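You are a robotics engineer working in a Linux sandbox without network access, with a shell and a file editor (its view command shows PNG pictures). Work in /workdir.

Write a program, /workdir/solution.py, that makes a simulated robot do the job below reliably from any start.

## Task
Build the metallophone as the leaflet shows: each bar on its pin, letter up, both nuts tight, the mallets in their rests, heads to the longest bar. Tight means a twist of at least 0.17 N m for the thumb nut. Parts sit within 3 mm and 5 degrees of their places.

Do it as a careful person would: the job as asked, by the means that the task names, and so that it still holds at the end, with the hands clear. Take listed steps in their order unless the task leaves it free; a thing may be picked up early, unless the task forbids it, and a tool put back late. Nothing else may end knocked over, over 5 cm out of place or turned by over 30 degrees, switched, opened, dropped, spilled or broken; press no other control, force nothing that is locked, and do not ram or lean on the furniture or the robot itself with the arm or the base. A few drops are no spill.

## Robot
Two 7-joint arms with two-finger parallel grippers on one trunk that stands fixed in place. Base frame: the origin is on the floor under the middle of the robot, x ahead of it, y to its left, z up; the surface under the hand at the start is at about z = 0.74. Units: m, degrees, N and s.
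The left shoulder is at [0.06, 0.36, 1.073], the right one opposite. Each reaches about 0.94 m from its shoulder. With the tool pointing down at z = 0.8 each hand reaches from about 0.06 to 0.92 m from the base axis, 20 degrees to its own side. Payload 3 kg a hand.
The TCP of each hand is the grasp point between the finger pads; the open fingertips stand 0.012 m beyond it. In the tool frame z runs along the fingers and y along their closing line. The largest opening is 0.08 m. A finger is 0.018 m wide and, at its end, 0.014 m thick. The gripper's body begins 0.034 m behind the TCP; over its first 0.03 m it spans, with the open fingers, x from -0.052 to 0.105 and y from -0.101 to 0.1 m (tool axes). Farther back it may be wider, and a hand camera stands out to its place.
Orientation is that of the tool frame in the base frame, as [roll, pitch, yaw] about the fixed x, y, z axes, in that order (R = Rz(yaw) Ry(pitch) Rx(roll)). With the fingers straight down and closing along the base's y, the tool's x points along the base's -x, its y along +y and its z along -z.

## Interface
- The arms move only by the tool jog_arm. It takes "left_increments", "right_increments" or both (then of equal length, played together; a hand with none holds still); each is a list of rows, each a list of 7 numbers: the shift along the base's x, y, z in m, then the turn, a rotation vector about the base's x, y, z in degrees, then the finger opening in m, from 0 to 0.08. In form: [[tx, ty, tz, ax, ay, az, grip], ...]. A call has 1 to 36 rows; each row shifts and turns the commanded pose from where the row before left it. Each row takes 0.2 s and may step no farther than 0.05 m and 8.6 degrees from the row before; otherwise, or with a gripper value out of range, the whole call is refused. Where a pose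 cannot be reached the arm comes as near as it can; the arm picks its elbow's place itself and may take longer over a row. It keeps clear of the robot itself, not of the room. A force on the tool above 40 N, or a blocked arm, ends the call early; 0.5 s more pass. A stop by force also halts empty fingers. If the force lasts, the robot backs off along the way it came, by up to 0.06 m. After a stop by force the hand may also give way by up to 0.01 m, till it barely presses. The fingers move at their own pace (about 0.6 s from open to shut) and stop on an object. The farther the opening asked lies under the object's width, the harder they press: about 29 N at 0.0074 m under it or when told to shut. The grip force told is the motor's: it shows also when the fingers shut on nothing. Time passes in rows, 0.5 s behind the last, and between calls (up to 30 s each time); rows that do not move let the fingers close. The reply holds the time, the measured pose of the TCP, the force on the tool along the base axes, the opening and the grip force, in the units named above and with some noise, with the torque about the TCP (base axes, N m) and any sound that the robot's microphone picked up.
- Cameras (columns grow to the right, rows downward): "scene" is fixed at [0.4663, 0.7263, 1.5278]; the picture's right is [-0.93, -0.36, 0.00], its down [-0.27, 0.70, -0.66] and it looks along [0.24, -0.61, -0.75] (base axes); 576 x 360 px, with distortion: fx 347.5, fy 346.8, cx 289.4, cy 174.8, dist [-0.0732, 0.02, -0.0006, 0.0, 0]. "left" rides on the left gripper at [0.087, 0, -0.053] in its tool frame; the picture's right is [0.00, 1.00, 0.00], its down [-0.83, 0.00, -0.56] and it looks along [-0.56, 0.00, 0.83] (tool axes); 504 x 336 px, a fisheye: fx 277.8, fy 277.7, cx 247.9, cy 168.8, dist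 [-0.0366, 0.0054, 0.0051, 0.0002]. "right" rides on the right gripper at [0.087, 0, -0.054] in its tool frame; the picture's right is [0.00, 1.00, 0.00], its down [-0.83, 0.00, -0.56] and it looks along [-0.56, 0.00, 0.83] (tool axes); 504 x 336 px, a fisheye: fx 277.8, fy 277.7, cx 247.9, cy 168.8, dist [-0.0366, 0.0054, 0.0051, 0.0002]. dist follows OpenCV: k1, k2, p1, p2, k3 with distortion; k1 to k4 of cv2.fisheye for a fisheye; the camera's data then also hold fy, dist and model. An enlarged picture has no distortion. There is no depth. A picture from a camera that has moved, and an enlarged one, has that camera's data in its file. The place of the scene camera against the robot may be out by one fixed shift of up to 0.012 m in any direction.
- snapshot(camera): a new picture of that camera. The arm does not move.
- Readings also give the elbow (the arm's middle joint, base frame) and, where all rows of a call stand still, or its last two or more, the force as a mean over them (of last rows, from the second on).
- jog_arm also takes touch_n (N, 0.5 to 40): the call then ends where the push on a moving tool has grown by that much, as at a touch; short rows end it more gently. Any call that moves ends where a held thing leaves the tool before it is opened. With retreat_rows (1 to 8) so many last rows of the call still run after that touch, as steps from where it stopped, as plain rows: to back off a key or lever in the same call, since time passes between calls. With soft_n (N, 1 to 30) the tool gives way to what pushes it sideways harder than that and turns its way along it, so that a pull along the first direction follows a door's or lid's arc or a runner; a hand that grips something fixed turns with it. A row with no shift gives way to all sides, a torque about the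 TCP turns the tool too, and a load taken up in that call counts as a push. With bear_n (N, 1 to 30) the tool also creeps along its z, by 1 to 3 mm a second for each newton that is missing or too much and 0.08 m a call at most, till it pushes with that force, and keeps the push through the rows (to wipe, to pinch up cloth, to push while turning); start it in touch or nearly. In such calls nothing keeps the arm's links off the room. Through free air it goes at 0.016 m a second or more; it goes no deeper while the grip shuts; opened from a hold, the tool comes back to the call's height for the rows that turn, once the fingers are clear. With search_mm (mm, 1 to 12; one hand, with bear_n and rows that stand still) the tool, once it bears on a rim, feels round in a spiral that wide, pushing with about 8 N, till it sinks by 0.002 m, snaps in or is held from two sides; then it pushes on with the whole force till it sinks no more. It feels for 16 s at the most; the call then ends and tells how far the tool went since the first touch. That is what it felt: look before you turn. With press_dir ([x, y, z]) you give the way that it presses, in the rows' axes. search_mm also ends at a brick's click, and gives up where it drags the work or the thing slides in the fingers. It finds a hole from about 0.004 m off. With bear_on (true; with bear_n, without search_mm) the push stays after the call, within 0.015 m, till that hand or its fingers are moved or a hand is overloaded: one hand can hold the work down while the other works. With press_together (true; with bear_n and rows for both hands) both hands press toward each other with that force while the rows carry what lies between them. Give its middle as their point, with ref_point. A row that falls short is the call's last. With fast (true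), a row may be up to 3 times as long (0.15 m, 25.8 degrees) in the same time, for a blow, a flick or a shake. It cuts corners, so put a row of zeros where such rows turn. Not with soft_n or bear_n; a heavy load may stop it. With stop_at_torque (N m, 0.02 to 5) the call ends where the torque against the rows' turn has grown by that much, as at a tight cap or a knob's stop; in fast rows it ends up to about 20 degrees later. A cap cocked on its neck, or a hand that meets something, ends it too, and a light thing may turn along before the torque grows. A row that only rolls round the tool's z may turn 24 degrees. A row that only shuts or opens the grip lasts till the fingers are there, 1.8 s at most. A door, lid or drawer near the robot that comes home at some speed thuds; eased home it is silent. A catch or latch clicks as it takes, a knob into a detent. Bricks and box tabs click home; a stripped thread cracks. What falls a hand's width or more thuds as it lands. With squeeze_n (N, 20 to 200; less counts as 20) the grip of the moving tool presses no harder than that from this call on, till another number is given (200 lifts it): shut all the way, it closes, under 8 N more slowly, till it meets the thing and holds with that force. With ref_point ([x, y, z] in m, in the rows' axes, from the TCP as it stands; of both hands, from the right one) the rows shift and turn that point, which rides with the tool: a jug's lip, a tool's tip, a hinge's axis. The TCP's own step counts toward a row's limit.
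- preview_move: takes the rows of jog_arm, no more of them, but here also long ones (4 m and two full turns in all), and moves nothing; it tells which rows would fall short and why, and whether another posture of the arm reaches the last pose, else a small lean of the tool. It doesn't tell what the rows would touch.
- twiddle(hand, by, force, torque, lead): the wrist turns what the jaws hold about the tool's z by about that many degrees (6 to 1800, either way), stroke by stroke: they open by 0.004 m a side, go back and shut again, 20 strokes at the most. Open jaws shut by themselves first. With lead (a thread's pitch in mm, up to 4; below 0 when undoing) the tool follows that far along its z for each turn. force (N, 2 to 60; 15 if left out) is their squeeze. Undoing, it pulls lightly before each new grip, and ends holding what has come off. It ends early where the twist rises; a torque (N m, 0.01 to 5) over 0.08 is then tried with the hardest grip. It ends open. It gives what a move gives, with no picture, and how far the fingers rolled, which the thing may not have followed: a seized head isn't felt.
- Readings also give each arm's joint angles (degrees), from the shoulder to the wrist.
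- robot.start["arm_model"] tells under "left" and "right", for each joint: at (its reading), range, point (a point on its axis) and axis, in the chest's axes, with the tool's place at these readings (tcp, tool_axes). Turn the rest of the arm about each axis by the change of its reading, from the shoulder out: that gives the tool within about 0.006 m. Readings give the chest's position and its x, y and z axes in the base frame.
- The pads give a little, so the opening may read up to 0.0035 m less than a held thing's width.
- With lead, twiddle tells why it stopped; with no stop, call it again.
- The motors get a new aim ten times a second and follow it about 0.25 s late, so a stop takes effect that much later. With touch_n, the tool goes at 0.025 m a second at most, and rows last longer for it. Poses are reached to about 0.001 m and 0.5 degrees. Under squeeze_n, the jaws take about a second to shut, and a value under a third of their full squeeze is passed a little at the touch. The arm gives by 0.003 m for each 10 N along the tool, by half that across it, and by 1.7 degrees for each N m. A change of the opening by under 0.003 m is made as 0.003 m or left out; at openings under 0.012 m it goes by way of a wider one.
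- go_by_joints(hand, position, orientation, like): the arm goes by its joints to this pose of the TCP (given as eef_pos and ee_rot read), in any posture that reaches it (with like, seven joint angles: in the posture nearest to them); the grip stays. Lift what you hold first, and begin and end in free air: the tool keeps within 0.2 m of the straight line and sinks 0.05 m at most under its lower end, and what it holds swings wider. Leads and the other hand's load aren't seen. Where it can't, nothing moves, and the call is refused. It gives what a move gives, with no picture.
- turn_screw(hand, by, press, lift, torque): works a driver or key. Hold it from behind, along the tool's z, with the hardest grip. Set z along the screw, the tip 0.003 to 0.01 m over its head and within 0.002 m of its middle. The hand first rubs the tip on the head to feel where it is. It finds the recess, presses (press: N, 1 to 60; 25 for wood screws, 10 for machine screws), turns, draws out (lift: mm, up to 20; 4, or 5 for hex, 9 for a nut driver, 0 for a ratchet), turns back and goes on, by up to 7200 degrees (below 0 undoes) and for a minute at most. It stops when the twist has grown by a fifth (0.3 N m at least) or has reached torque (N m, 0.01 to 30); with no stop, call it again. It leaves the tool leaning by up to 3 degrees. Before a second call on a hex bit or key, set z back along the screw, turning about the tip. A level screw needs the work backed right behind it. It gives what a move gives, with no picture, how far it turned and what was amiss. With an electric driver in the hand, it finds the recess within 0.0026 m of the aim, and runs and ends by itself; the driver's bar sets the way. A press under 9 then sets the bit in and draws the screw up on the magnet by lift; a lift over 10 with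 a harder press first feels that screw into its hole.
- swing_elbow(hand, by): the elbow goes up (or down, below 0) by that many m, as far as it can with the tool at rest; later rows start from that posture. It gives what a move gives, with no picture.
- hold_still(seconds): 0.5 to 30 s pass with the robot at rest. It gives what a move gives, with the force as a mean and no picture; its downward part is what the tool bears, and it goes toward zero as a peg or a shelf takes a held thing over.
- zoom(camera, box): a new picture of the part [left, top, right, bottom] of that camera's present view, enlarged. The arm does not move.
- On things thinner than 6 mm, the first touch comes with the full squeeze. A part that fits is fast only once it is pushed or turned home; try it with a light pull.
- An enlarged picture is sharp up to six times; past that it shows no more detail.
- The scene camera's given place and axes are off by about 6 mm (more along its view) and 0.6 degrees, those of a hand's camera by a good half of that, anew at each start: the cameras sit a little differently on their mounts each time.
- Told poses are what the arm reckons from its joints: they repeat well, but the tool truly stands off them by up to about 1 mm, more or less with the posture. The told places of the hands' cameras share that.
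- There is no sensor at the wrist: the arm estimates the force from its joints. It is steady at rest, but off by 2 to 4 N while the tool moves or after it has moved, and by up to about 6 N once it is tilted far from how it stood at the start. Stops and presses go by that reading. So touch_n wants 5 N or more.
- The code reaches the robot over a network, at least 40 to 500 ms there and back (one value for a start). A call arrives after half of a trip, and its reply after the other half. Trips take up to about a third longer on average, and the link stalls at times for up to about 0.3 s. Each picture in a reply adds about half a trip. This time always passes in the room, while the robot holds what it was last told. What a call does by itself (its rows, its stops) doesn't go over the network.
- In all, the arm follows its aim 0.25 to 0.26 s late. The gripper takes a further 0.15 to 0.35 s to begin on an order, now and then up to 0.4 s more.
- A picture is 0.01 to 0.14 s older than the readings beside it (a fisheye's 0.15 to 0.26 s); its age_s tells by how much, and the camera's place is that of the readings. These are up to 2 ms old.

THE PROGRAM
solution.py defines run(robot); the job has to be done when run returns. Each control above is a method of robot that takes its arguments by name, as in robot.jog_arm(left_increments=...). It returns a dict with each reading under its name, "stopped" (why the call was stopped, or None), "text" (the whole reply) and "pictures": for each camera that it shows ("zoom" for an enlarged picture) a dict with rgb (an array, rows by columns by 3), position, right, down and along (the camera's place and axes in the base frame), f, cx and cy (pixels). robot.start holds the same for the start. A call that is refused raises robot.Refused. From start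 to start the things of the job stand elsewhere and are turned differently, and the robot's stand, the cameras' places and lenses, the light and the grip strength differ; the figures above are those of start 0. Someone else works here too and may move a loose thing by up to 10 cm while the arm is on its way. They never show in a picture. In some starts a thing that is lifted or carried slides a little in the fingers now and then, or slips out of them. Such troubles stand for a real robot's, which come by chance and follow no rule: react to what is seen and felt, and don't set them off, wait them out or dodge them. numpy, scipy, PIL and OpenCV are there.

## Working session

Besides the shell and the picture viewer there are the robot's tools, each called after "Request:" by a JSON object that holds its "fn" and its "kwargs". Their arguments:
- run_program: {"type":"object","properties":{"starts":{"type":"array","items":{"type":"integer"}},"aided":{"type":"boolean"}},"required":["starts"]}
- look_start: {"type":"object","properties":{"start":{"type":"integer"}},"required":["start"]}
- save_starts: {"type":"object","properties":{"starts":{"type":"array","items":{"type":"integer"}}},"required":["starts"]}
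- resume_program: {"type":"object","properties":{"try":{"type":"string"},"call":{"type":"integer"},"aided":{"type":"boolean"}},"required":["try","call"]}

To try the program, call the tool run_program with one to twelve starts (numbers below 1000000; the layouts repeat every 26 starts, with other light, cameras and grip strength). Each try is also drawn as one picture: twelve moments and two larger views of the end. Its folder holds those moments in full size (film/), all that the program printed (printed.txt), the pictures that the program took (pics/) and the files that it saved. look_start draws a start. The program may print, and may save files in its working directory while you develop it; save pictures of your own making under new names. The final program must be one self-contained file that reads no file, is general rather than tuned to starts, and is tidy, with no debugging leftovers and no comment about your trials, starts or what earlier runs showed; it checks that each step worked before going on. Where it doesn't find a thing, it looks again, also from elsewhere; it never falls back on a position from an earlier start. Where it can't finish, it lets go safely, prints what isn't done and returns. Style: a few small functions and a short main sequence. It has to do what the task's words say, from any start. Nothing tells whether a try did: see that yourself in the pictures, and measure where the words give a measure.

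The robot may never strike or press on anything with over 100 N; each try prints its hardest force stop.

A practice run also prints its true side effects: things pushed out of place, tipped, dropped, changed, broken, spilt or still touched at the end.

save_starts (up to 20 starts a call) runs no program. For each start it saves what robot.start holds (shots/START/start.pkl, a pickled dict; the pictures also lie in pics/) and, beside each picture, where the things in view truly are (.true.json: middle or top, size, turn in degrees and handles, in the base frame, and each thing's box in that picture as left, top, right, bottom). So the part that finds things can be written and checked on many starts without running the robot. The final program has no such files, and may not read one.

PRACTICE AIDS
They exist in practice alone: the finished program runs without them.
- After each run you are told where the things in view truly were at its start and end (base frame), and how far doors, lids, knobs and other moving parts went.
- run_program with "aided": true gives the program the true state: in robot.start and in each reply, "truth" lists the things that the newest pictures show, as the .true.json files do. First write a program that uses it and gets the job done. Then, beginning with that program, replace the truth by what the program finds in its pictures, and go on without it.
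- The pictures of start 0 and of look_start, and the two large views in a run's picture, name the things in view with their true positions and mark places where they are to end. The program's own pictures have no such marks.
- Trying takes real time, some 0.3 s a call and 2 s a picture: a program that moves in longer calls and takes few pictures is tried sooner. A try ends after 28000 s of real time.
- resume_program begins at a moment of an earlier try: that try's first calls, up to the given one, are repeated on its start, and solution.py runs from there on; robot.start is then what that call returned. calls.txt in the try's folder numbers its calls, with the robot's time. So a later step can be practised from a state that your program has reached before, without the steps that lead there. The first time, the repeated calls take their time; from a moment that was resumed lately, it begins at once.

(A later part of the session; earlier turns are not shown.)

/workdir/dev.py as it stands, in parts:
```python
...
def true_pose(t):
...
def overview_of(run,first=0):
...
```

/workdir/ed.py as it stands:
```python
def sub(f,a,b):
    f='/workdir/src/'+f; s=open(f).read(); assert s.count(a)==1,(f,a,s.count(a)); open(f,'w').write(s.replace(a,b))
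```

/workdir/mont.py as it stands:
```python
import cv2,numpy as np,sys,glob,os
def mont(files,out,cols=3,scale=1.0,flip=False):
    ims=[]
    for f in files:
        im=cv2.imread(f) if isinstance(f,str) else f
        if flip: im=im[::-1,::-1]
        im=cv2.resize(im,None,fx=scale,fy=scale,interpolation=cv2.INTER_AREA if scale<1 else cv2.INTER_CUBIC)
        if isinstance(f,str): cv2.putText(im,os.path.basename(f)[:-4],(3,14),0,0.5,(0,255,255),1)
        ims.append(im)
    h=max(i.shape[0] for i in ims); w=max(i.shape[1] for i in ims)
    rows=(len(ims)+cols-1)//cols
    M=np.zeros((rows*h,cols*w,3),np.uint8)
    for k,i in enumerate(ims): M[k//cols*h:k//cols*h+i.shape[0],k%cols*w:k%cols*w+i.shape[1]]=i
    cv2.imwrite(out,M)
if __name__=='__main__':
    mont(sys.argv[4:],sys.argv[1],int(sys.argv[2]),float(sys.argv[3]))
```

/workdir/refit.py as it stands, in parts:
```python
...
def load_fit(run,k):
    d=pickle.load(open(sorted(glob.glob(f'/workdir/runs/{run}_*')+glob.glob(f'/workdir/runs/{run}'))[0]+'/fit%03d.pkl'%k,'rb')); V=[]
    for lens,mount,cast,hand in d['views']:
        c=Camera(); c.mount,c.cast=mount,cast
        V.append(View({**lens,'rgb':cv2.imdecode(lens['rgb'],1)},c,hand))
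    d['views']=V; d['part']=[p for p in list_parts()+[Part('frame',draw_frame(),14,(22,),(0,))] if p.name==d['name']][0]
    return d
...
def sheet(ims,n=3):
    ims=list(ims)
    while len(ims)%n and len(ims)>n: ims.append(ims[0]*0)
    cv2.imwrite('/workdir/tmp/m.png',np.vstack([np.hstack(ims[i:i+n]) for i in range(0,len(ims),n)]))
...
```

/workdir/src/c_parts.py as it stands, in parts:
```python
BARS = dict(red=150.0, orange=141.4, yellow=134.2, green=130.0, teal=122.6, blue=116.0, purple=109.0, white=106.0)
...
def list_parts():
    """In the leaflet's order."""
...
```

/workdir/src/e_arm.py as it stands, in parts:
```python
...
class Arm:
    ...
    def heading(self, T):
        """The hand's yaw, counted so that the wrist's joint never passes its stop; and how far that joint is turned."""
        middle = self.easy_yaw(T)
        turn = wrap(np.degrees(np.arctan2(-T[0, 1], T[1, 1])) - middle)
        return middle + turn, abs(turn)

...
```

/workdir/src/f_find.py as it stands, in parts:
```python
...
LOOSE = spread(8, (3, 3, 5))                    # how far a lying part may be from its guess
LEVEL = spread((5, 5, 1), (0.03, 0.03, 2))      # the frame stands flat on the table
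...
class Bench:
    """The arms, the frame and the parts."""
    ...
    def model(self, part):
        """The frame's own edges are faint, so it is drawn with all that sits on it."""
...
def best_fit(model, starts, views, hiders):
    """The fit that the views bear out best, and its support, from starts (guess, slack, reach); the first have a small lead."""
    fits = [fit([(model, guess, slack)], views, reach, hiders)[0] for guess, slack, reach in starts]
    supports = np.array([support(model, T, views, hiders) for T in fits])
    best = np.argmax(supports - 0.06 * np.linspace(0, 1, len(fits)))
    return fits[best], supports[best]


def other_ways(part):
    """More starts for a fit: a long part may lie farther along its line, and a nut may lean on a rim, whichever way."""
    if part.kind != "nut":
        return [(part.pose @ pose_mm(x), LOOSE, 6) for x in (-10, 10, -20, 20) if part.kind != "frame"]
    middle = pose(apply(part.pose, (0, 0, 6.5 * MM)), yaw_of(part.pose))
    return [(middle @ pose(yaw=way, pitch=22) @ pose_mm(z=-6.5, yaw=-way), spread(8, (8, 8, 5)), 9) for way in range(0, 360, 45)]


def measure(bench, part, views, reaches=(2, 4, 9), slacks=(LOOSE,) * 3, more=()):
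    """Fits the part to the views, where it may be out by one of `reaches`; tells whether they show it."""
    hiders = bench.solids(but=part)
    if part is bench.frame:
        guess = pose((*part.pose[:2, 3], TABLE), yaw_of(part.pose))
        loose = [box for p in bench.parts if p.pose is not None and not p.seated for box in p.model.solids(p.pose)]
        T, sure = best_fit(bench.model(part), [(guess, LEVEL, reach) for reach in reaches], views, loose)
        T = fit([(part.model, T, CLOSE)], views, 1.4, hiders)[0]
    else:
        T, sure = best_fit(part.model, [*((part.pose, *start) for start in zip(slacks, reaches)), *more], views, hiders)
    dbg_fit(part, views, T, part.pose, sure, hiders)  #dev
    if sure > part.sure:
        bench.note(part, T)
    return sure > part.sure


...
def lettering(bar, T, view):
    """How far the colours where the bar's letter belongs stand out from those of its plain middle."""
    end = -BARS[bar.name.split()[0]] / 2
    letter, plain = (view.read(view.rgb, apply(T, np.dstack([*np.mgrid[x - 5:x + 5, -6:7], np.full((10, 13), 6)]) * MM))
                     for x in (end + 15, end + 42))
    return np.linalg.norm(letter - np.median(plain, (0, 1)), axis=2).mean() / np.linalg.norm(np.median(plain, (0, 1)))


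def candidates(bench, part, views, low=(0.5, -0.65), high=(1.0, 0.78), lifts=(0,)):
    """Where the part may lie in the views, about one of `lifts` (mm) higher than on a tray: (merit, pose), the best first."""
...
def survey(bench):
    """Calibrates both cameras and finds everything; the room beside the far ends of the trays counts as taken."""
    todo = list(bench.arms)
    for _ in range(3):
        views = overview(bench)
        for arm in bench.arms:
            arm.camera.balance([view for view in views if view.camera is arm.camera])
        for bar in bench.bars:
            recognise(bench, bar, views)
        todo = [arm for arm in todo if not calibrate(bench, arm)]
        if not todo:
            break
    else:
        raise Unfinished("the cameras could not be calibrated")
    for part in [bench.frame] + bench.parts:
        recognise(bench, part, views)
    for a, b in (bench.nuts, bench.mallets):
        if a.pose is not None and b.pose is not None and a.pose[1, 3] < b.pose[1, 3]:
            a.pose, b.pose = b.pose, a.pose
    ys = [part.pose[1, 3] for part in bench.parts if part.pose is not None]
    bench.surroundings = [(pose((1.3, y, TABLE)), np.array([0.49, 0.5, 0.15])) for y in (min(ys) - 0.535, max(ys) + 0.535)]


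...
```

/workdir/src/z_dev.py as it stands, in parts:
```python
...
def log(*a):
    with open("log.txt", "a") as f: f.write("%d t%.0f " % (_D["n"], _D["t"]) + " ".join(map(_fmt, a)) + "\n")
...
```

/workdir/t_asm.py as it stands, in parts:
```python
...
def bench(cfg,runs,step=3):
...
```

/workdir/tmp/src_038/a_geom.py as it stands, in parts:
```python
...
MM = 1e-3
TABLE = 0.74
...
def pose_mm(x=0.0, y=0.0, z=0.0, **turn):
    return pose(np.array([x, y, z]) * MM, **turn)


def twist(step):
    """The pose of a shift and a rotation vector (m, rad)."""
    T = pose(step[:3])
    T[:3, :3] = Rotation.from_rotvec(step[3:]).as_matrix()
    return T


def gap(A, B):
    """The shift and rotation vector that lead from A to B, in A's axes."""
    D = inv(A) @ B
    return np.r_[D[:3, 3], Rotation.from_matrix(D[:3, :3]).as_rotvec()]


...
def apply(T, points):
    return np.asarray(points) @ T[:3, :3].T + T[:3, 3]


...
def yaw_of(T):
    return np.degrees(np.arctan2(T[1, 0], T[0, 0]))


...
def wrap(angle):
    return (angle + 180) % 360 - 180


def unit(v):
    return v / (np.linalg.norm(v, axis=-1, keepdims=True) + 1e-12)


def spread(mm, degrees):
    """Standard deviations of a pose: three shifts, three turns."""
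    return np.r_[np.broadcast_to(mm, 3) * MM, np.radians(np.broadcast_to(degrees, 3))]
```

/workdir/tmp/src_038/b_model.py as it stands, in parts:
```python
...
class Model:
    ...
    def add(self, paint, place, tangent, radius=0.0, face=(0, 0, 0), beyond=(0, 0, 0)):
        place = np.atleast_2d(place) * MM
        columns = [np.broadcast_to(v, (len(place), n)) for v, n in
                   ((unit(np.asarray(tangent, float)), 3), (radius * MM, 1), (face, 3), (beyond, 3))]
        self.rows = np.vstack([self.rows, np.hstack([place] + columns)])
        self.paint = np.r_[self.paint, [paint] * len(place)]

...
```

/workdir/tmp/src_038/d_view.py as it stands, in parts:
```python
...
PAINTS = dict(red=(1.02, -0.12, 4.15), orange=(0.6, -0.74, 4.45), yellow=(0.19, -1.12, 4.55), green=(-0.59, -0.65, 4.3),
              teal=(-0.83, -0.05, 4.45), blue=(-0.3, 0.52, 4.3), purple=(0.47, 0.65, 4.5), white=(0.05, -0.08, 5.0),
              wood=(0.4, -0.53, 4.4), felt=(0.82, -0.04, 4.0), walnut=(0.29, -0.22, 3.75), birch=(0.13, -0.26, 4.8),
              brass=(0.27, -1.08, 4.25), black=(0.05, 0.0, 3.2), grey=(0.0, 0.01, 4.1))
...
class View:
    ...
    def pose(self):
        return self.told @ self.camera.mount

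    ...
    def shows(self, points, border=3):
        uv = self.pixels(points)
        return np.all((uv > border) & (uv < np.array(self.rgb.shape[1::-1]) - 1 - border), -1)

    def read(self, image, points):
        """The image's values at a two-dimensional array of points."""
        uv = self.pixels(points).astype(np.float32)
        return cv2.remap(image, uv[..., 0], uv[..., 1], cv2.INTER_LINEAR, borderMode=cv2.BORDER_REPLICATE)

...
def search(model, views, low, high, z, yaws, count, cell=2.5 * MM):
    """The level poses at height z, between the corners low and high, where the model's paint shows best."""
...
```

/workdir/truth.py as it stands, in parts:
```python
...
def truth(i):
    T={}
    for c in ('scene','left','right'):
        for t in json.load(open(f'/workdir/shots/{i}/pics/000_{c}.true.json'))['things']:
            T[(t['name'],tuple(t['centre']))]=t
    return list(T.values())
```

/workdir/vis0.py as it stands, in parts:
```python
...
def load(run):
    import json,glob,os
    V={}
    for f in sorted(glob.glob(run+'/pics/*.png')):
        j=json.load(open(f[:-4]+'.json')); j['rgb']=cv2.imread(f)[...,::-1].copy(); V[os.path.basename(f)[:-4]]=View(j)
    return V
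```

```bash
cd /workdir && cat truth.py; cat > tmp/x.py <<'E'
from dev import *
import dev,types,re
for run in sorted(glob.glob('runs/041_*')+glob.glob('runs/039_*')+glob.glob('runs/040_*')):
    i=int(run.split('start')[1]); V=overview_of(run)
    L=open(run+'/log.txt').read()
    for side in ('left','right'):
        m=re.search(r'calibrate %s \(([^)]*)\)'%side,L)
        if not m: continue
        g=np.array(m.group(1).split(),float)*spread(1,1)
        (V[0] if side=='left' else V[-1]).camera.mount=twist(g)
    s=pickle.load(open(f'shots/{i%26}/start.pkl','rb')); b=Bench(types.SimpleNamespace(start=s)); G=[true_pose(t)[1] for t in truth(i%26) if 'frame' in t['name']][0]
    part=b.frame; model=b.model(part)
    c=candidates(b,part,V)
    out=[f'{m:.2f}/{wrap(yaw_of(T)-yaw_of(G)):.0f}/{np.linalg.norm((T-G)[:2,3])*1000:.0f}' for m,T in c[:3]]
    T=c[0][1]; o2=[]
    for turn in (0,180):
        g=pose((*T[:2,3],TABLE),yaw_of(T)+turn)
        T2,su=best_fit(model,[(g,LEVEL,r) for r in (4,9,14)],V,())
        o2.append(f'{su:.2f}/{wrap(yaw_of(T2)-yaw_of(G)):.0f}/{np.linalg.norm((T2-G)[:2,3])*1000:.0f}')
    print(i,out,o2,flush=True)
E
python3 - < tmp/x.py
```

```text
import json,pickle,numpy as np
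def truth(i):
    T={}
    for c in ('scene','left','right'):
        for t in json.load(open(f'/workdir/shots/{i}/pics/000_{c}.true.json'))['things']:
            T[(t['name'],tuple(t['centre']))]=t
    return list(T.values())
10 ['1.07/-0/1', '0.83/180/0', '0.62/180/31'] ['0.56/-0/1', '0.39/180/0']
11 ['1.07/0/2', '0.85/-180/1', '0.68/-180/38'] ['0.50/0/1', '0.35/-180/2']
14 ['1.06/0/2', '0.79/180/1', '0.55/0/20'] ['0.60/-0/1', '0.39/-180/1']
15 ['1.06/-0/1', '0.78/180/1', '0.57/180/46'] ['0.55/-0/0', '0.38/179/2']
17 ['1.17/-0/1', '0.85/180/4', '0.61/-0/26'] ['0.54/-0/0', '0.35/180/3']
18 ['1.06/0/2', '0.80/-180/0', '0.65/-180/39'] ['0.53/0/2', '0.33/180/1']
19 ['1.09/0/1', '0.88/180/2', '0.51/-180/44'] ['0.64/0/1', '0.44/180/2']
4 ['1.04/0/3', '0.86/-180/0', '0.64/-180/38'] ['0.55/0/1', '0.41/-180/1']
7 ['1.06/0/2', '0.83/-180/1', '0.53/1/23'] ['0.51/0/2', '0.37/-180/2']
9 ['1.03/0/1', '0.83/-180/2', '0.59/-180/29'] ['0.52/0/1', '0.40/-180/2']
16 ['1.06/-0/1', '0.81/180/4', '0.54/-0/44'] ['0.65/-0/1', '0.43/180/3']
18 ['1.05/1/3', '0.80/-180/1', '0.62/-180/39'] ['0.50/0/2', '0.34/-180/1']
20 ['1.01/0/2', '0.83/-180/2', '0.60/-180/37'] ['0.54/0/1', '0.40/-180/2']
21 ['1.02/-1/1', '0.79/179/1', '0.56/180/31'] ['0.52/-1/2', '0.39/179/2']
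22 ['1.03/1/1', '0.80/-180/1', '0.66/-180/38'] ['0.49/1/1', '0.38/-180/1']
25 ['1.05/0/1', '0.82/-180/1', '0.50/-180/45'] ['0.57/0/1', '0.40/-180/2']
5 ['0.99/-1/1', '0.81/180/2', '0.55/179/29'] ['0.61/-1/1', '0.42/179/2']
7 ['1.06/0/1', '0.83/-180/1', '0.54/1/30'] ['0.50/0/1', '0.37/-180/2']
26 ['0.96/-0/0', '0.73/180/2', '0.51/-1/132'] ['0.61/-0/1', '0.44/180/1']
27 ['0.84/180/4', '0.84/-0/11', '0.61/180/98'] ['0.44/180/3', '0.68/-0/1']
28 ['1.15/-0/0', '0.93/180/2', '0.54/180/60'] ['0.68/-0/0', '0.45/180/2']
29 ['1.11/0/2', '0.81/-180/3', '0.57/-180/40'] ['0.66/0/1', '0.43/-180/2']
30 ['1.06/-0/2', '0.85/180/0', '0.53/-0/22'] ['0.46/-0/2', '0.38/180/0']
31 ['1.06/-1/1', '0.80/179/0', '0.59/179/30'] ['0.51/-1/2', '0.37/179/0']
32 ['1.03/-0/2', '0.72/180/5', '0.52/-0/21'] ['0.59/-0/1', '0.39/180/3']
Still running in the background as job /tmp/bash_jobs.1000/3d06e431fcf4 (pid 9099).
```

```bash
cd /workdir && cat /tmp/bash_jobs.1000/3d06e431fcf4/stdout | tail -6; cat > tmp/x3.py <<'E'
from refit import *
import re,collections
R=collections.defaultdict(list)
for run in sorted(glob.glob('runs/041_*')+glob.glob('runs/039_*')):
    L=open(run+'/log.txt').read().split('\n')
    for i,l in enumerate(L):
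        m=re.search(r'fit#(\d+) (\w+) bar',l)
        if m and i+1<len(L) and 'offset' in L[i+1]:
            try: d=load_fit(run[5:],int(m.group(1)))
            except Exception as e: continue
            v=d['views'][0]; p=d['part']
            R[m.group(2)].append((lettering(p,d['T'],v),lettering(p,d['T']@pose(yaw=180),v),run[5:],int(m.group(1))))
for k,r in R.items():
    a=np.array([x[0] for x in r]); print(k,len(r),np.percentile(a,[0,2,10,50,100]).round(2),sorted(r)[:2])
E
python3 - < tmp/x3.py
```

```text
30 ['1.06/-0/2', '0.85/180/0', '0.53/-0/22'] ['0.46/-0/2', '0.38/180/0']
31 ['1.06/-1/1', '0.80/179/0', '0.59/179/30'] ['0.51/-1/2', '0.37/179/0']
32 ['1.03/-0/2', '0.72/180/5', '0.52/-0/21'] ['0.59/-0/1', '0.39/180/3']
33 ['1.09/0/1', '0.79/-180/0', '0.56/0/27'] ['0.59/0/1', '0.44/-180/1']
34 ['0.98/-0/1', '0.72/-180/1', '0.44/-180/46'] ['0.56/-0/2', '0.40/-180/3']
35 ['1.03/0/1', '0.83/-180/2', '0.58/-180/37'] ['0.65/0/1', '0.45/-180/2']
red 53 [0.36 0.38 0.4  0.48 0.66] [(np.float32(0.36245337), np.float32(0.07009613), '039_start4', 19), (np.float32(0.3794072), np.float32(0.04896527), '039_start9', 21)]
orange 39 [0.37 0.38 0.4  0.46 0.57] [(np.float32(0.36866215), np.float32(0.054899834), '041_start30', 46), (np.float32(0.38077945), np.float32(0.10379996), '039_start14', 34)]
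yellow 39 [0.27 0.27 0.28 0.33 0.46] [(np.float32(0.26696765), np.float32(0.21199182), '041_start35', 50), (np.float32(0.26839375), np.float32(0.25459906), '039_start19', 49)]
green 39 [0.51 0.51 0.54 0.69 0.77] [(np.float32(0.50904375), np.float32(0.22468044), '041_start32', 69), (np.float32(0.5139297), np.float32(0.3047196), '041_start33', 72)]
teal 39 [0.38 0.39 0.41 0.45 0.61] [(np.float32(0.381094), np.float32(0.3359367), '041_start26', 105), (np.float32(0.3881938), np.float32(0.32185736), '041_start43', 79)]
blue 38 [0.49 0.52 0.54 0.63 0.86] [(np.float32(0.48859593), np.float32(0.31828517), '041_start29', 89), (np.float32(0.530288), np.float32(0.3384598), '041_start33', 94)]
purple 38 [0.51 0.53 0.55 0.64 0.81] [(np.float32(0.5129998), np.float32(0.3230833), '039_start4', 112), (np.float32(0.52995056), np.float32(0.3281773), '041_start30', 101)]
white 19 [0.19 0.19 0.19 0.21 0.31] [(np.float32(0.18561706), np.float32(0.1526099), '039_start19', 104), (np.float32(0.18617581), np.float32(0.093092285), '039_start11', 110)]
```

```bash
cd /workdir && cat > tmp/x3.py <<'E'
from refit import *
import re,collections
ims=[]
def strip_of(p,T,v):
    g=np.dstack([*np.mgrid[-80:80:0.25,-16:16:0.25],np.full((640,128),6)])*MM
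    return np.clip(v.read(v.lens['rgb'].astype(np.float32),apply(T,g)),0,255).astype(np.uint8).transpose(1,0,2)[::-1,:,::-1]
for run in ('runs/039_start19',):
    L=open(run+'/log.txt').read().split('\n'); seen=set()
    for i,l in enumerate(L):
        m=re.search(r'fit#(\d+) (\w+) bar',l)
        if m and i+1<len(L) and 'offset' in L[i+1] and m.group(2) not in seen:
            seen.add(m.group(2)); d=load_fit(run[5:],int(m.group(1))); ims.append(strip_of(d['part'],d['T'],d['views'][0]))
for k in (96,120):
    d=load_fit('041_start36',k); ims.append(strip_of(d['part'],d['T'],d['views'][0]))
sheet(ims,2)
E
python3 - < tmp/x3.py
```

```text
(no output)
```

View /workdir/tmp/m.png

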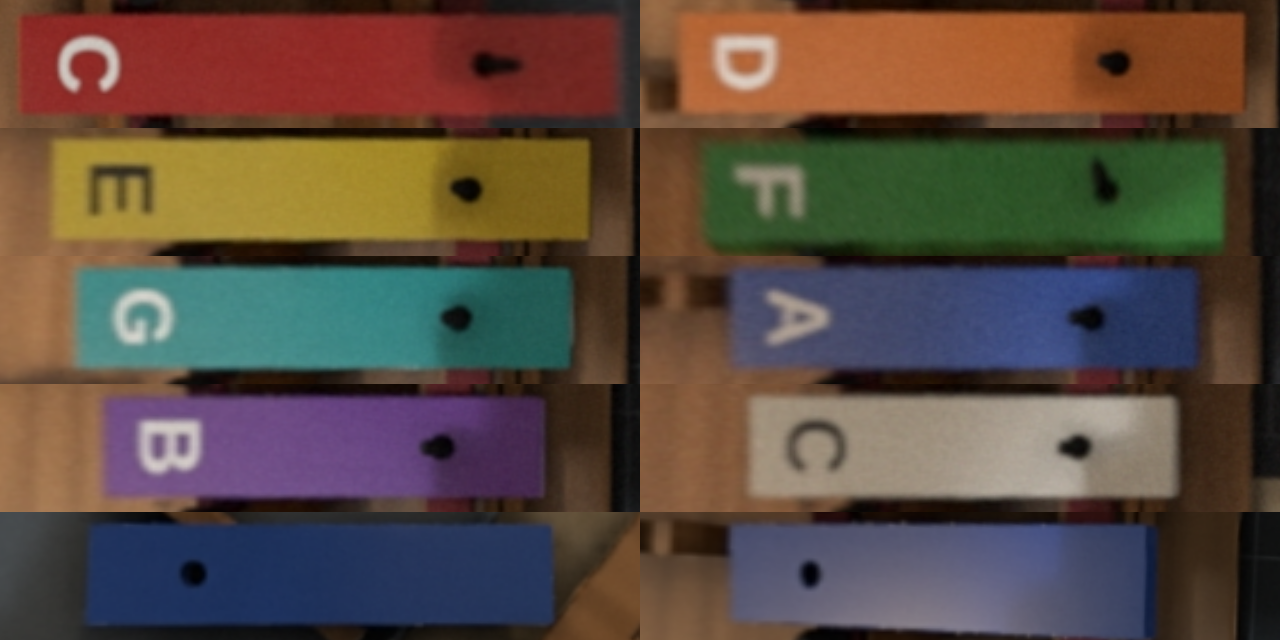

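```bash
cd /workdir && cat > tmp/x3.py <<'E'
from refit import *
import re,collections,types
def let2(bar,T,view,off=0):
    end = -BARS[bar.name.split()[0]] / 2
    spots = apply(T, np.dstack([*np.mgrid[end+10+off:end+19.5+off, -8:9], np.full((10, 17), 6)]) * MM)
    light = view.read(view.tints[..., 2], spots)
    return np.abs(light - cv2.GaussianBlur(light, (0, 0), 2.5)).mean()
R=collections.defaultdict(list)
for run in sorted(glob.glob('runs/041_*')+glob.glob('runs/039_*'))[::2]:
    L=open(run+'/log.txt').read().split('\n')
    for i,l in enumerate(L):
        m=re.search(r'fit#(\d+) (\w+) bar',l)
        if m and i+1<len(L) and 'offset' in L[i+1]:
            try: d=load_fit(run[5:],int(m.group(1)))
            except Exception as e: continue
            v=d['views'][0]; p=d['part']
            R[m.group(2)].append((let2(p,d['T'],v),*[let2(p,d['T'],v,o) for o in (25,35,45,55)]))
for k,r in R.items():
    a=np.array(r); print(k,len(r),np.percentile(a[:,0],[0,2,10,50,100]).round(3),np.percentile(a[:,1:],[50,90,99,100]).round(3))
for k in (96,97,120,122,124):
    d=load_fit('041_start36',k); print([round(float(let2(d['part'],d['T']@pose(yaw=y),d['views'][0])),3) for y in (0,180)])
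import dev
R=collections.defaultdict(list)
for run in sorted(glob.glob('runs/041_*')):
    i=int(run.split('start')[1]); V=overview_of(run)
    s=pickle.load(open(f'shots/{i%26}/start.pkl','rb')); b=Bench(types.SimpleNamespace(start=s))
    for p in b.bars:
        T=candidates(b,p,V)[0][1]
        view = max(V, key=lambda v: v.shows(T[:3, 3], 30) + unit(v.eye - T[:3, 3])[2])
        R[p.name].append([f(p,T@pose(yaw=y),view) for f in (lettering,let2) for y in (0,180)])
for k,r in R.items():
    a=np.array(r); print(k,a[:,0].min().round(3),a[:,1].max().round(3),(a[:,0]/a[:,1]).min().round(2),'|',a[:,2].min().round(3),a[:,3].max().round(3),(a[:,2]/a[:,3]).min().round(2))
E
python3 - < tmp/x3.py
```

```text
red 24 [0.102 0.104 0.111 0.202 0.275] [0.006 0.011 0.013 0.014]
orange 19 [0.136 0.136 0.138 0.164 0.243] [0.005 0.007 0.009 0.009]
yellow 19 [0.107 0.109 0.113 0.155 0.256] [0.005 0.007 0.009 0.009]
green 19 [0.124 0.126 0.144 0.177 0.249] [0.006 0.01  0.011 0.011]
teal 19 [0.104 0.105 0.107 0.133 0.228] [0.005 0.007 0.009 0.009]
blue 18 [0.119 0.123 0.132 0.195 0.265] [0.006 0.009 0.011 0.013]
purple 18 [0.113 0.115 0.119 0.156 0.215] [0.005 0.007 0.015 0.018]
white 9 [0.102 0.104 0.111 0.138 0.162] [0.005 0.007 0.008 0.008]
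[0.005, 0.004]
[0.005, 0.004]
[0.052, 0.108]
[0.006, 0.005]
[0.005, 0.005]
red bar 0.455 0.233 2.16 | 0.076 0.007 11.6
orange bar 0.449 0.034 13.55 | 0.096 0.007 15.44
yellow bar 0.19 0.019 10.77 | 0.05 0.008 8.28
green bar 0.57 0.029 22.64 | 0.103 0.006 19.23
teal bar 0.374 0.029 14.46 | 0.062 0.006 11.21
blue bar 0.58 0.114 6.84 | 0.112 0.006 19.42
purple bar 0.606 0.029 21.25 | 0.085 0.007 12.95
white bar 0.01 0.189 1.05 | 0.027 0.011 3.71
```

```bash
cd /workdir && cp -r src tmp/src_041 && cat > tmp/e.py <<'E'
from ed import sub
sub('f_find.py','''def other_ways(part):
    """More starts for a fit: a long part may lie farther along its line, and a nut may lean on a rim, whichever way."""
    if part.kind != "nut":
        return [(part.pose @ pose_mm(x), LOOSE, 6) for x in (-10, 10, -20, 20) if part.kind != "frame"]
''','''def other_ways(part):
    """More starts for a fit: the frame may face the other way, a long part lie farther along its line, a nut lean on a rim."""
    if part.kind == "frame":
        return [(pose((*part.pose[:2, 3], TABLE), yaw_of(part.pose) + 180), LEVEL, reach) for reach in (4, 9, 14)]
    if part.kind != "nut":
        return [(part.pose @ pose_mm(x), LOOSE, 6) for x in (-10, 10, -20, 20)]
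''')
sub('f_find.py','''best_fit(bench.model(part), [(guess, LEVEL, reach) for reach in reaches], views, loose)''','''best_fit(bench.model(part), [*((guess, LEVEL, reach) for reach in reaches), *more], views, loose)''')
sub('f_find.py','''    for a, b in (bench.nuts, bench.mallets):
''','''    if bench.frame.pose is not None:
        measure(bench, bench.frame, views, more=other_ways(bench.frame))
    for a, b in (bench.nuts, bench.mallets):
''')
sub('f_find.py','''    """How far the colours where the bar's letter belongs stand out from those of its plain middle."""
    end = -BARS[bar.name.split()[0]] / 2
    letter, plain = (view.read(view.rgb, apply(T, np.dstack([*np.mgrid[x - 5:x + 5, -6:7], np.full((10, 13), 6)]) * MM))
                     for x in (end + 15, end + 42))
    return np.linalg.norm(letter - np.median(plain, (0, 1)), axis=2).mean() / np.linalg.norm(np.median(plain, (0, 1)))
''','''    """How strongly strokes show where the bar's letter belongs; shade and gloss are too smooth to count."""
    spots = np.dstack([*np.mgrid[10:20, -8:9], np.full((10, 17), 6)]) - (BARS[bar.name.split()[0]] / 2, 0, 0)
    light = view.read(view.tints[..., 2], apply(T, spots * MM))
    return np.abs(light - cv2.GaussianBlur(light, (0, 0), 2.5)).mean()
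''')
sub('e_arm.py','np.arctan2(-T[0, 1], T[1, 1])','np.arctan2(T[1, 0] - T[0, 1], T[0, 0] + T[1, 1])')
E
python3 - < tmp/e.py; cat > tmp/x3.py <<'E'
from refit import *
import re,collections,types
for run in sorted(glob.glob('runs/041_*')):
    i=int(run.split('start')[1]); V=overview_of(run)
    s=pickle.load(open(f'shots/{i%26}/start.pkl','rb')); b=Bench(types.SimpleNamespace(start=s))
    p=b.bars[-1]; G=[true_pose(t)[1] for t in truth(i%26) if 'white' in t['name']][0]
    c=candidates(b,p,V); T=c[0][1]
    view = max(V, key=lambda v: v.shows(T[:3, 3], 30) + unit(v.eye - T[:3, 3])[2])
    print(i,[round(m,2) for m,_ in c[:3]],(gap(G,T)/spread(1,1)).round(0),[round(float(lettering(p,T@pose(yaw=y),view)),3) for y in (0,180)], [l for l in open(run+'/log.txt') if 'recognise white' in l][1][:110].strip())
E
python3 - < tmp/x3.py
```

```text
26 [np.float64(1.1), np.float64(0.74), np.float64(0.64)] [ 3. -1. -0. -1. -1.  1.] [0.061, 0.008] 51 t109 recognise white bar 1.14 [839.4 -218.3 753.5|-1.0 -0.6 1.3] err (0.4 -1.2 -0.5) tilt 0
27 [np.float64(1.16), np.float64(0.71), np.float64(0.59)] [ 1. -2. -1.  1.  2.  0.] [0.071, 0.006] 55 t123 recognise white bar 1.16 [848.2 -311.8 753.5|1.0 1.6 0.0] err (1.3 -1.9 -0.5) tilt 0
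28 [np.float64(1.16), np.float64(0.7), np.float64(0.59)] [-4. -7. -2.  1.  1.  1.] [0.05, 0.011] 55 t117 recognise white bar 1.16 [850.4 -275.5 753.2|1.2 0.5 1.2] err (-1.6 -1.5 -0.8) tilt 0
29 [np.float64(0.9), np.float64(0.56), np.float64(0.49)] [ 45. 968.  -3.  -0.  -0.  42.] [0.027, 0.004] 51 t118 recognise white bar 0.74 [757.9 465.5 749.5|-0.0 1.1 -0.0] err (-88.1 650.5 -4.5) tilt 0
30 [np.float64(1.06), np.float64(0.69), np.float64(0.66)] [-5. -3. -3. -1.  1. -0.] [0.051, 0.006] 55 t110 recognise white bar 1.09 [856.0 -223.7 752.7|-1.3 0.8 1.9] err (1.1 0.4 -1.3) tilt 0
31 [np.float64(1.23), np.float64(0.67), np.float64(0.64)] [-1. -4. -1. -1. -0. -1.] [0.047, 0.008] 51 t117 recognise white bar 1.19 [856.1 -231.1 753.4|-1.5 -0.6 -1.1] err (-1 -6 -0.6) tilt 0
32 [np.float64(1.28), np.float64(0.7), np.float64(0.6)] [-1. -0. -1.  1.  1.  0.] [0.038, 0.01] 55 t111 recognise white bar 1.26 [843.6 -318.1 753.3|1.2 0.7 -0.8] err (-2.3 -2.2 -0.7) tilt 0
33 [np.float64(1.27), np.float64(0.7), np.float64(0.49)] [-5.  0. -2.  1.  1.  0.] [0.068, 0.011] 55 t116 recognise white bar 1.27 [839.1 -279.7 753.7|1.0 -0.4 0.1] err (1.1 1.2 -0.3) tilt 0
34 [np.float64(1.24), np.float64(0.67), np.float64(0.58)] [-1. -2. -2. -1.  0. -1.] [0.064, 0.008] 55 t126 recognise white bar 1.22 [856.6 -229.3 753.1|-1.0 -0.4 -0.7] err (-0.4 -4.3 -0.9) tilt 0
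35 [np.float64(1.02), np.float64(0.68), np.float64(0.51)] [-3. -4.  0. -1.  0. -0.] [0.037, 0.006] 55 t132 recognise white bar 1.03 [855.1 -238.9 753.9|-1.4 0.4 -3.1] err (-0.9 0.2 -0.1) tilt 0
36 [np.float64(1.02), np.float64(0.64), np.float64(0.58)] [-7.  3. -2. -1.  1. -1.] [0.049, 0.005] 55 t111 recognise white bar 1.1 [846.0 -214.7 752.6|-1.3 0.8 0.1] err (-3 -0.6 -1.4) tilt 0
43 [np.float64(0.97), np.float64(0.62), np.float64(0.53)] [-2. -4. -1. -0.  1. -1.] [0.048, 0.008] 55 t118 recognise white bar 0.96 [866.1 -126.8 753.5|-0.1 0.5 -1.1] err (0.2 -1.8 -0.5) tilt 0
```

```bash
cd /workdir && grep -A14 "===== white" runs/041_start29/log.txt | cut -c1-170; python3 - <<'E'
from dev import *
fs=[f for f in sorted(glob.glob('runs/041_start29/pics/*_left.png')+glob.glob('runs/041_start29/pics/*_right.png')) if '000_' not in f][:5]
ims=[cv2.imread(f) for f in fs]; ims.append(ims[0]*0)
cv2.imwrite('tmp/m.png',np.vstack([np.hstack(ims[:3]),np.hstack(ims[3:])]))
E
```

```text
365 t782 ===== white bar
365 t782 CHECKPOINT 365
365 t782 choose white bar 3 left [0.0 0.0 11.0|0.0 0.0 0.0] [722.9 -2.1 786.6|-0.0 -0.0 0.6] [15.8 46.3 14.1 77.8 -12.4 57.4 -147.3]
369 t795   fit#101 white bar 0.18 [766.4 463.5 742.6|-0.1 1.7 0.1] d (8.7 -2 -6.7 -0.1 0.6 0.1) err (-79.5 648.5 -11.4) tilt 0
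369 t795 MISHAP white bar it isn't where it was
373 t801 recognise white bar 0.62 [650.5 546.4 755.4|0.7 -2.5 -178.4] err (-195.4 731.5 1.4) tilt 0
389 t838 recognise white bar 1.0 [841.0 -185.1 760.5|-1.3 1.5 -3.7] err (-4.9 -0.1 6.5) tilt 0
389 t838 choose white bar 15 right [0.0 0.0 12.2|0.0 -12.0 0.0] [722.9 -2.1 786.6|-0.0 -0.0 0.6] [0.9 36.7 18.1 77.7 -11.7 67.6 20.2]
393 t848   fit#102 white bar 0.61 [846.8 -184.3 754.2|-1.4 -0.2 -3.7] d (5.9 1.4 -6.1 -0.1 -1.7 -0.1) err (0.8 0.8 0.2) tilt 0
398 t855   fit#103 white bar 0.79 [846.7 -183.9 754.3|-0.7 -0.1 -3.7] d (-0.2 0.3 0.1 0.8 0.1 -0) err (0.6 1.1 0.3) tilt 0
398 t855 letter white bar (0.22 0.02 0.31 0.03 0.2 0.03 0.25 0.03)
401 t864 gripped 0.0237 [-3.2 -0.1 -12.1|-0.5 11.9 -0.1] (0.7 0.2 0.2 -0.2 -0 0.1) (-0.3 -1.1 0)
407 t871   fit#104 white bar 0.8 [722.7 -1.7 820.3|0.2 -0.1 0.5] d (-0.1 0.2 -0.7 -0 0 0.1) err (0.7 0.3 0.3) tilt 0
407 t871 held [-3.5 0.2 -12.8|-0.0 12.0 0.1]
407 t871   fit#105 frame 0.57 [680.6 131.5 740.6|0.0 -0.0 -89.7] d (-1.1 1.8 2 0 -0 -0.3) err (0.6 0.5 1.1) tilt 0
```

View /workdir/tmp/m.png

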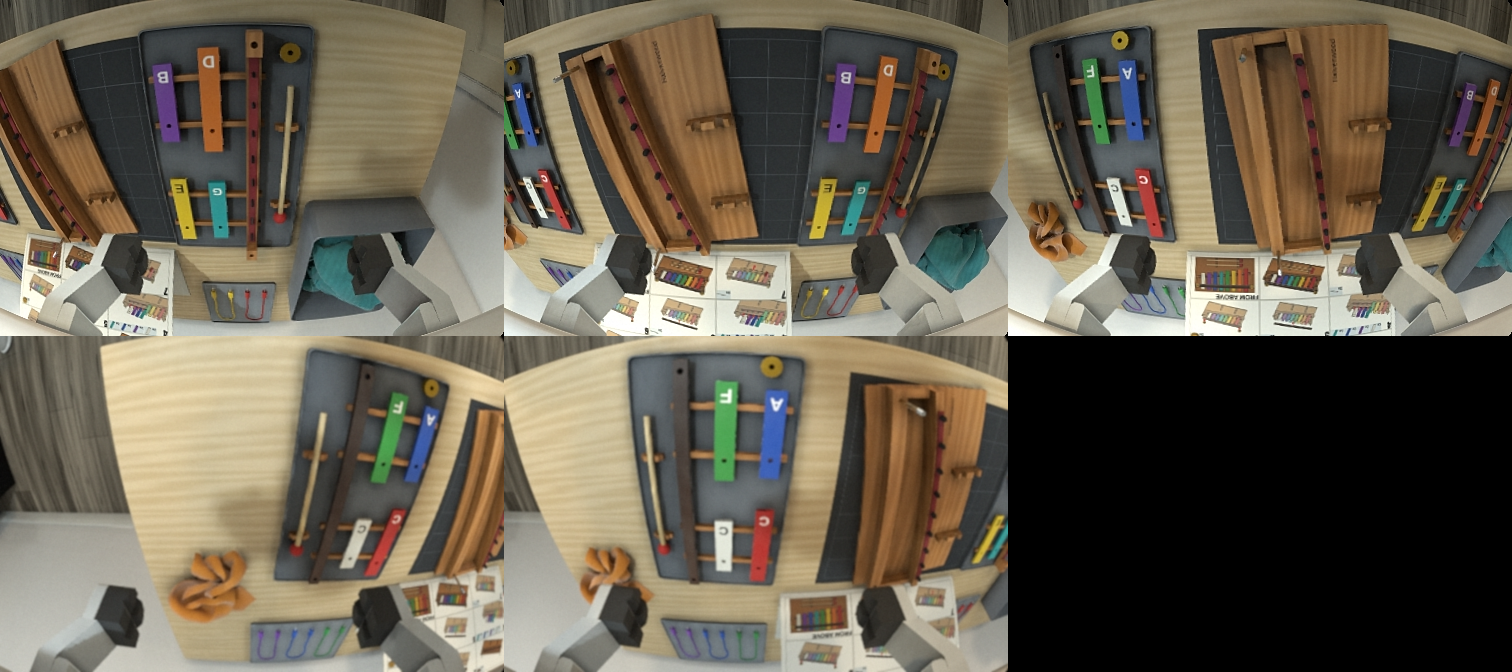

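```bash
cd /workdir && cat > tmp/x3.py <<'E'
from refit import *
import re,collections,types
for run in sorted(glob.glob('runs/041_*')+glob.glob('runs/039_*')):
    i=int(run.split('start')[1]); V=overview_of(run)
    s=pickle.load(open(f'shots/{i%26}/start.pkl','rb')); b=Bench(types.SimpleNamespace(start=s))
    p=b.bars[-1]; G=[true_pose(t)[1] for t in truth(i%26) if 'white' in t['name']][0]
    hits=search(p.model,V,(0.5,-0.65),(1.0,0.78),0.751,np.arange(0,180,4),8)
    view = max(V, key=lambda v: v.shows(G[:3, 3], 30) + unit(v.eye - G[:3, 3])[2])
    t=view.read(view.tints,apply(G,np.array([[[0,0,.006],[.005,0,.006],[-.005,0,.006]]])))[0].mean(0)-view.camera.cast
    print(i,[(round(float(sc),2),round(np.linalg.norm((T-G)[:2,3])*1000)) for sc,T in hits[:5]],t.round(2))
E
python3 - < tmp/x3.py
```

```text
10 [(0.32, 4), (0.16, 362), (0.15, 34), (0.14, 339), (0.13, 64)] [ 0.06 -0.11  5.02]
11 [(0.36, 6), (0.16, 36), (0.15, 399), (0.14, 45), (0.13, 424)] [ 0.05 -0.1   5.09]
14 [(0.32, 2), (0.16, 36), (0.15, 40), (0.15, 337), (0.14, 379)] [ 0.04 -0.09  5.11]
15 [(0.34, 2), (0.18, 33), (0.17, 33), (0.14, 68), (0.13, 330)] [ 0.06 -0.11  5.05]
17 [(0.15, 395), (0.14, 481), (0.13, 266), (0.13, 5), (0.12, 345)] [ 0.11 -0.17  5.08]
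18 [(0.25, 5), (0.16, 312), (0.15, 398), (0.14, 34), (0.14, 279)] [ 0.09 -0.13  5.04]
19 [(0.33, 2), (0.16, 480), (0.16, 43), (0.16, 377), (0.15, 33)] [ 0.04 -0.09  5.14]
4 [(0.33, 8), (0.15, 28), (0.15, 43), (0.13, 60), (0.12, 430)] [ 0.05 -0.1   5.1 ]
7 [(0.45, 5), (0.2, 45), (0.18, 323), (0.17, 28), (0.16, 61)] [ 0.06 -0.12  4.73]
9 [(0.39, 5), (0.18, 40), (0.16, 31), (0.14, 66), (0.13, 397)] [ 0.04 -0.09  5.06]
26 [(0.24, 7), (0.14, 39), (0.13, 27), (0.13, 80), (0.12, 421)] [ 0.06 -0.11  5.15]
27 [(0.47, 3), (0.22, 41), (0.19, 183), (0.17, 32), (0.16, 368)] [ 0.05 -0.12  4.74]
28 [(0.44, 6), (0.22, 33), (0.19, 36), (0.17, 67), (0.15, 235)] [ 0.05 -0.11  4.83]
29 [(0.25, 969), (0.15, 941), (0.14, 374), (0.14, 315), (0.12, 483)] [ 0.1  -0.15  5.01]
30 [(0.4, 6), (0.19, 30), (0.18, 38), (0.16, 368), (0.15, 471)] [ 0.04 -0.1   5.1 ]
31 [(0.37, 5), (0.18, 40), (0.16, 205), (0.15, 351), (0.15, 31)] [ 0.06 -0.1   5.06]
32 [(0.44, 2), (0.21, 37), (0.15, 31), (0.13, 191), (0.13, 478)] [ 0.07 -0.12  4.83]
33 [(0.49, 6), (0.21, 35), (0.17, 38), (0.16, 71), (0.15, 313)] [ 0.06 -0.12  4.73]
34 [(0.43, 3), (0.19, 33), (0.17, 32), (0.16, 363), (0.16, 65)] [ 0.04 -0.09  5.1 ]
35 [(0.34, 6), (0.17, 32), (0.17, 36), (0.15, 391), (0.15, 432)] [ 0.04 -0.08  5.11]
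36 [(0.29, 7), (0.16, 37), (0.15, 39), (0.14, 72), (0.12, 408)] [ 0.05 -0.1   5.13]
43 [(0.22, 5), (0.14, 388), (0.13, 40), (0.12, 471), (0.12, 269)] [ 0.11 -0.17  5.01]
```

```bash
cd /workdir && cat > tmp/x3.py <<'E'
from refit import *
import re,collections,types
for run in sorted(glob.glob('runs/041_*')+glob.glob('runs/039_*')):
    i=int(run.split('start')[1])
    if i not in (17,18,29,43,26,36,27,35,10,7): continue
    V=overview_of(run)
    p=[p for p in list_parts() if p.name=='white bar'][0]; G=[true_pose(t)[1] for t in truth(i%26) if 'white' in t['name']][0]
    out=[]
    for w in ((0.05,-0.08,5.0),(0.06,-0.11,5.05),(0.07,-0.13,5.1),(0.07,-0.13,5.25)):
        PAINTS['white']=w
        for v in V: v.likenesses={}
        hits=search(p.model,V,(0.5,-0.65),(1.0,0.78),0.751,np.arange(0,180,4),16)
        k=[j for j,(sc,T) in enumerate(hits) if np.linalg.norm((T-G)[:2,3])<0.012]
        out.append((k[0],round(float(hits[k[0]][0]),2),round(float(max(sc for sc,T in hits if np.linalg.norm((T-G)[:2,3])>0.09)),2)) if k else None)
    print(i,out,V[-1].camera.cast.round(2),V[0].camera.cast.round(2))
E
python3 - < tmp/x3.py
```

```text
10 [(0, 0.32, 0.16), (0, 0.39, 0.18), (0, 0.37, 0.17), (0, 0.32, 0.16)] [-0.09  0.09  0.14] [-0.03  0.04 -0.1 ]
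17 [(3, 0.13, 0.15), (0, 0.17, 0.17), (0, 0.22, 0.17), (0, 0.22, 0.14)] [-0.07  0.12  0.17] [-0.02  0.04 -0.01]
18 [(0, 0.25, 0.16), (0, 0.34, 0.18), (0, 0.37, 0.18), (0, 0.33, 0.16)] [-0.06  0.01  0.05] [ 0.01 -0.05 -0.13]
7 [(0, 0.45, 0.18), (0, 0.37, 0.22), (0, 0.28, 0.21), (0, 0.25, 0.18)] [ 0.   -0.04  0.24] [ 0.   -0.05  0.02]
26 [(0, 0.24, 0.12), (0, 0.38, 0.15), (0, 0.42, 0.14), (0, 0.4, 0.12)] [-0.1   0.14  0.08] [-0.09  0.11 -0.02]
27 [(0, 0.47, 0.19), (0, 0.44, 0.23), (0, 0.37, 0.23), (0, 0.33, 0.19)] [-0.01  0.04  0.18] [0.01 0.02 0.05]
29 [(12, 0.1, 0.25), (2, 0.18, 0.29), (1, 0.25, 0.27), (0, 0.23, 0.23)] [-0.12  0.09  0.43] [-0.07  0.03 -0.02]
35 [(0, 0.34, 0.15), (0, 0.36, 0.17), (0, 0.33, 0.16), (0, 0.3, 0.14)] [-0.01 -0.02  0.25] [ 0.02 -0.03 -0.04]
36 [(0, 0.29, 0.12), (0, 0.36, 0.14), (0, 0.36, 0.14), (0, 0.34, 0.12)] [-0.07  0.05  0.01] [ 0.01 -0.01 -0.08]
43 [(0, 0.22, 0.14), (0, 0.28, 0.16), (0, 0.31, 0.16), (0, 0.3, 0.14)] [-0.09  0.1   0.25] [-0.04  0.04 -0.02]
```

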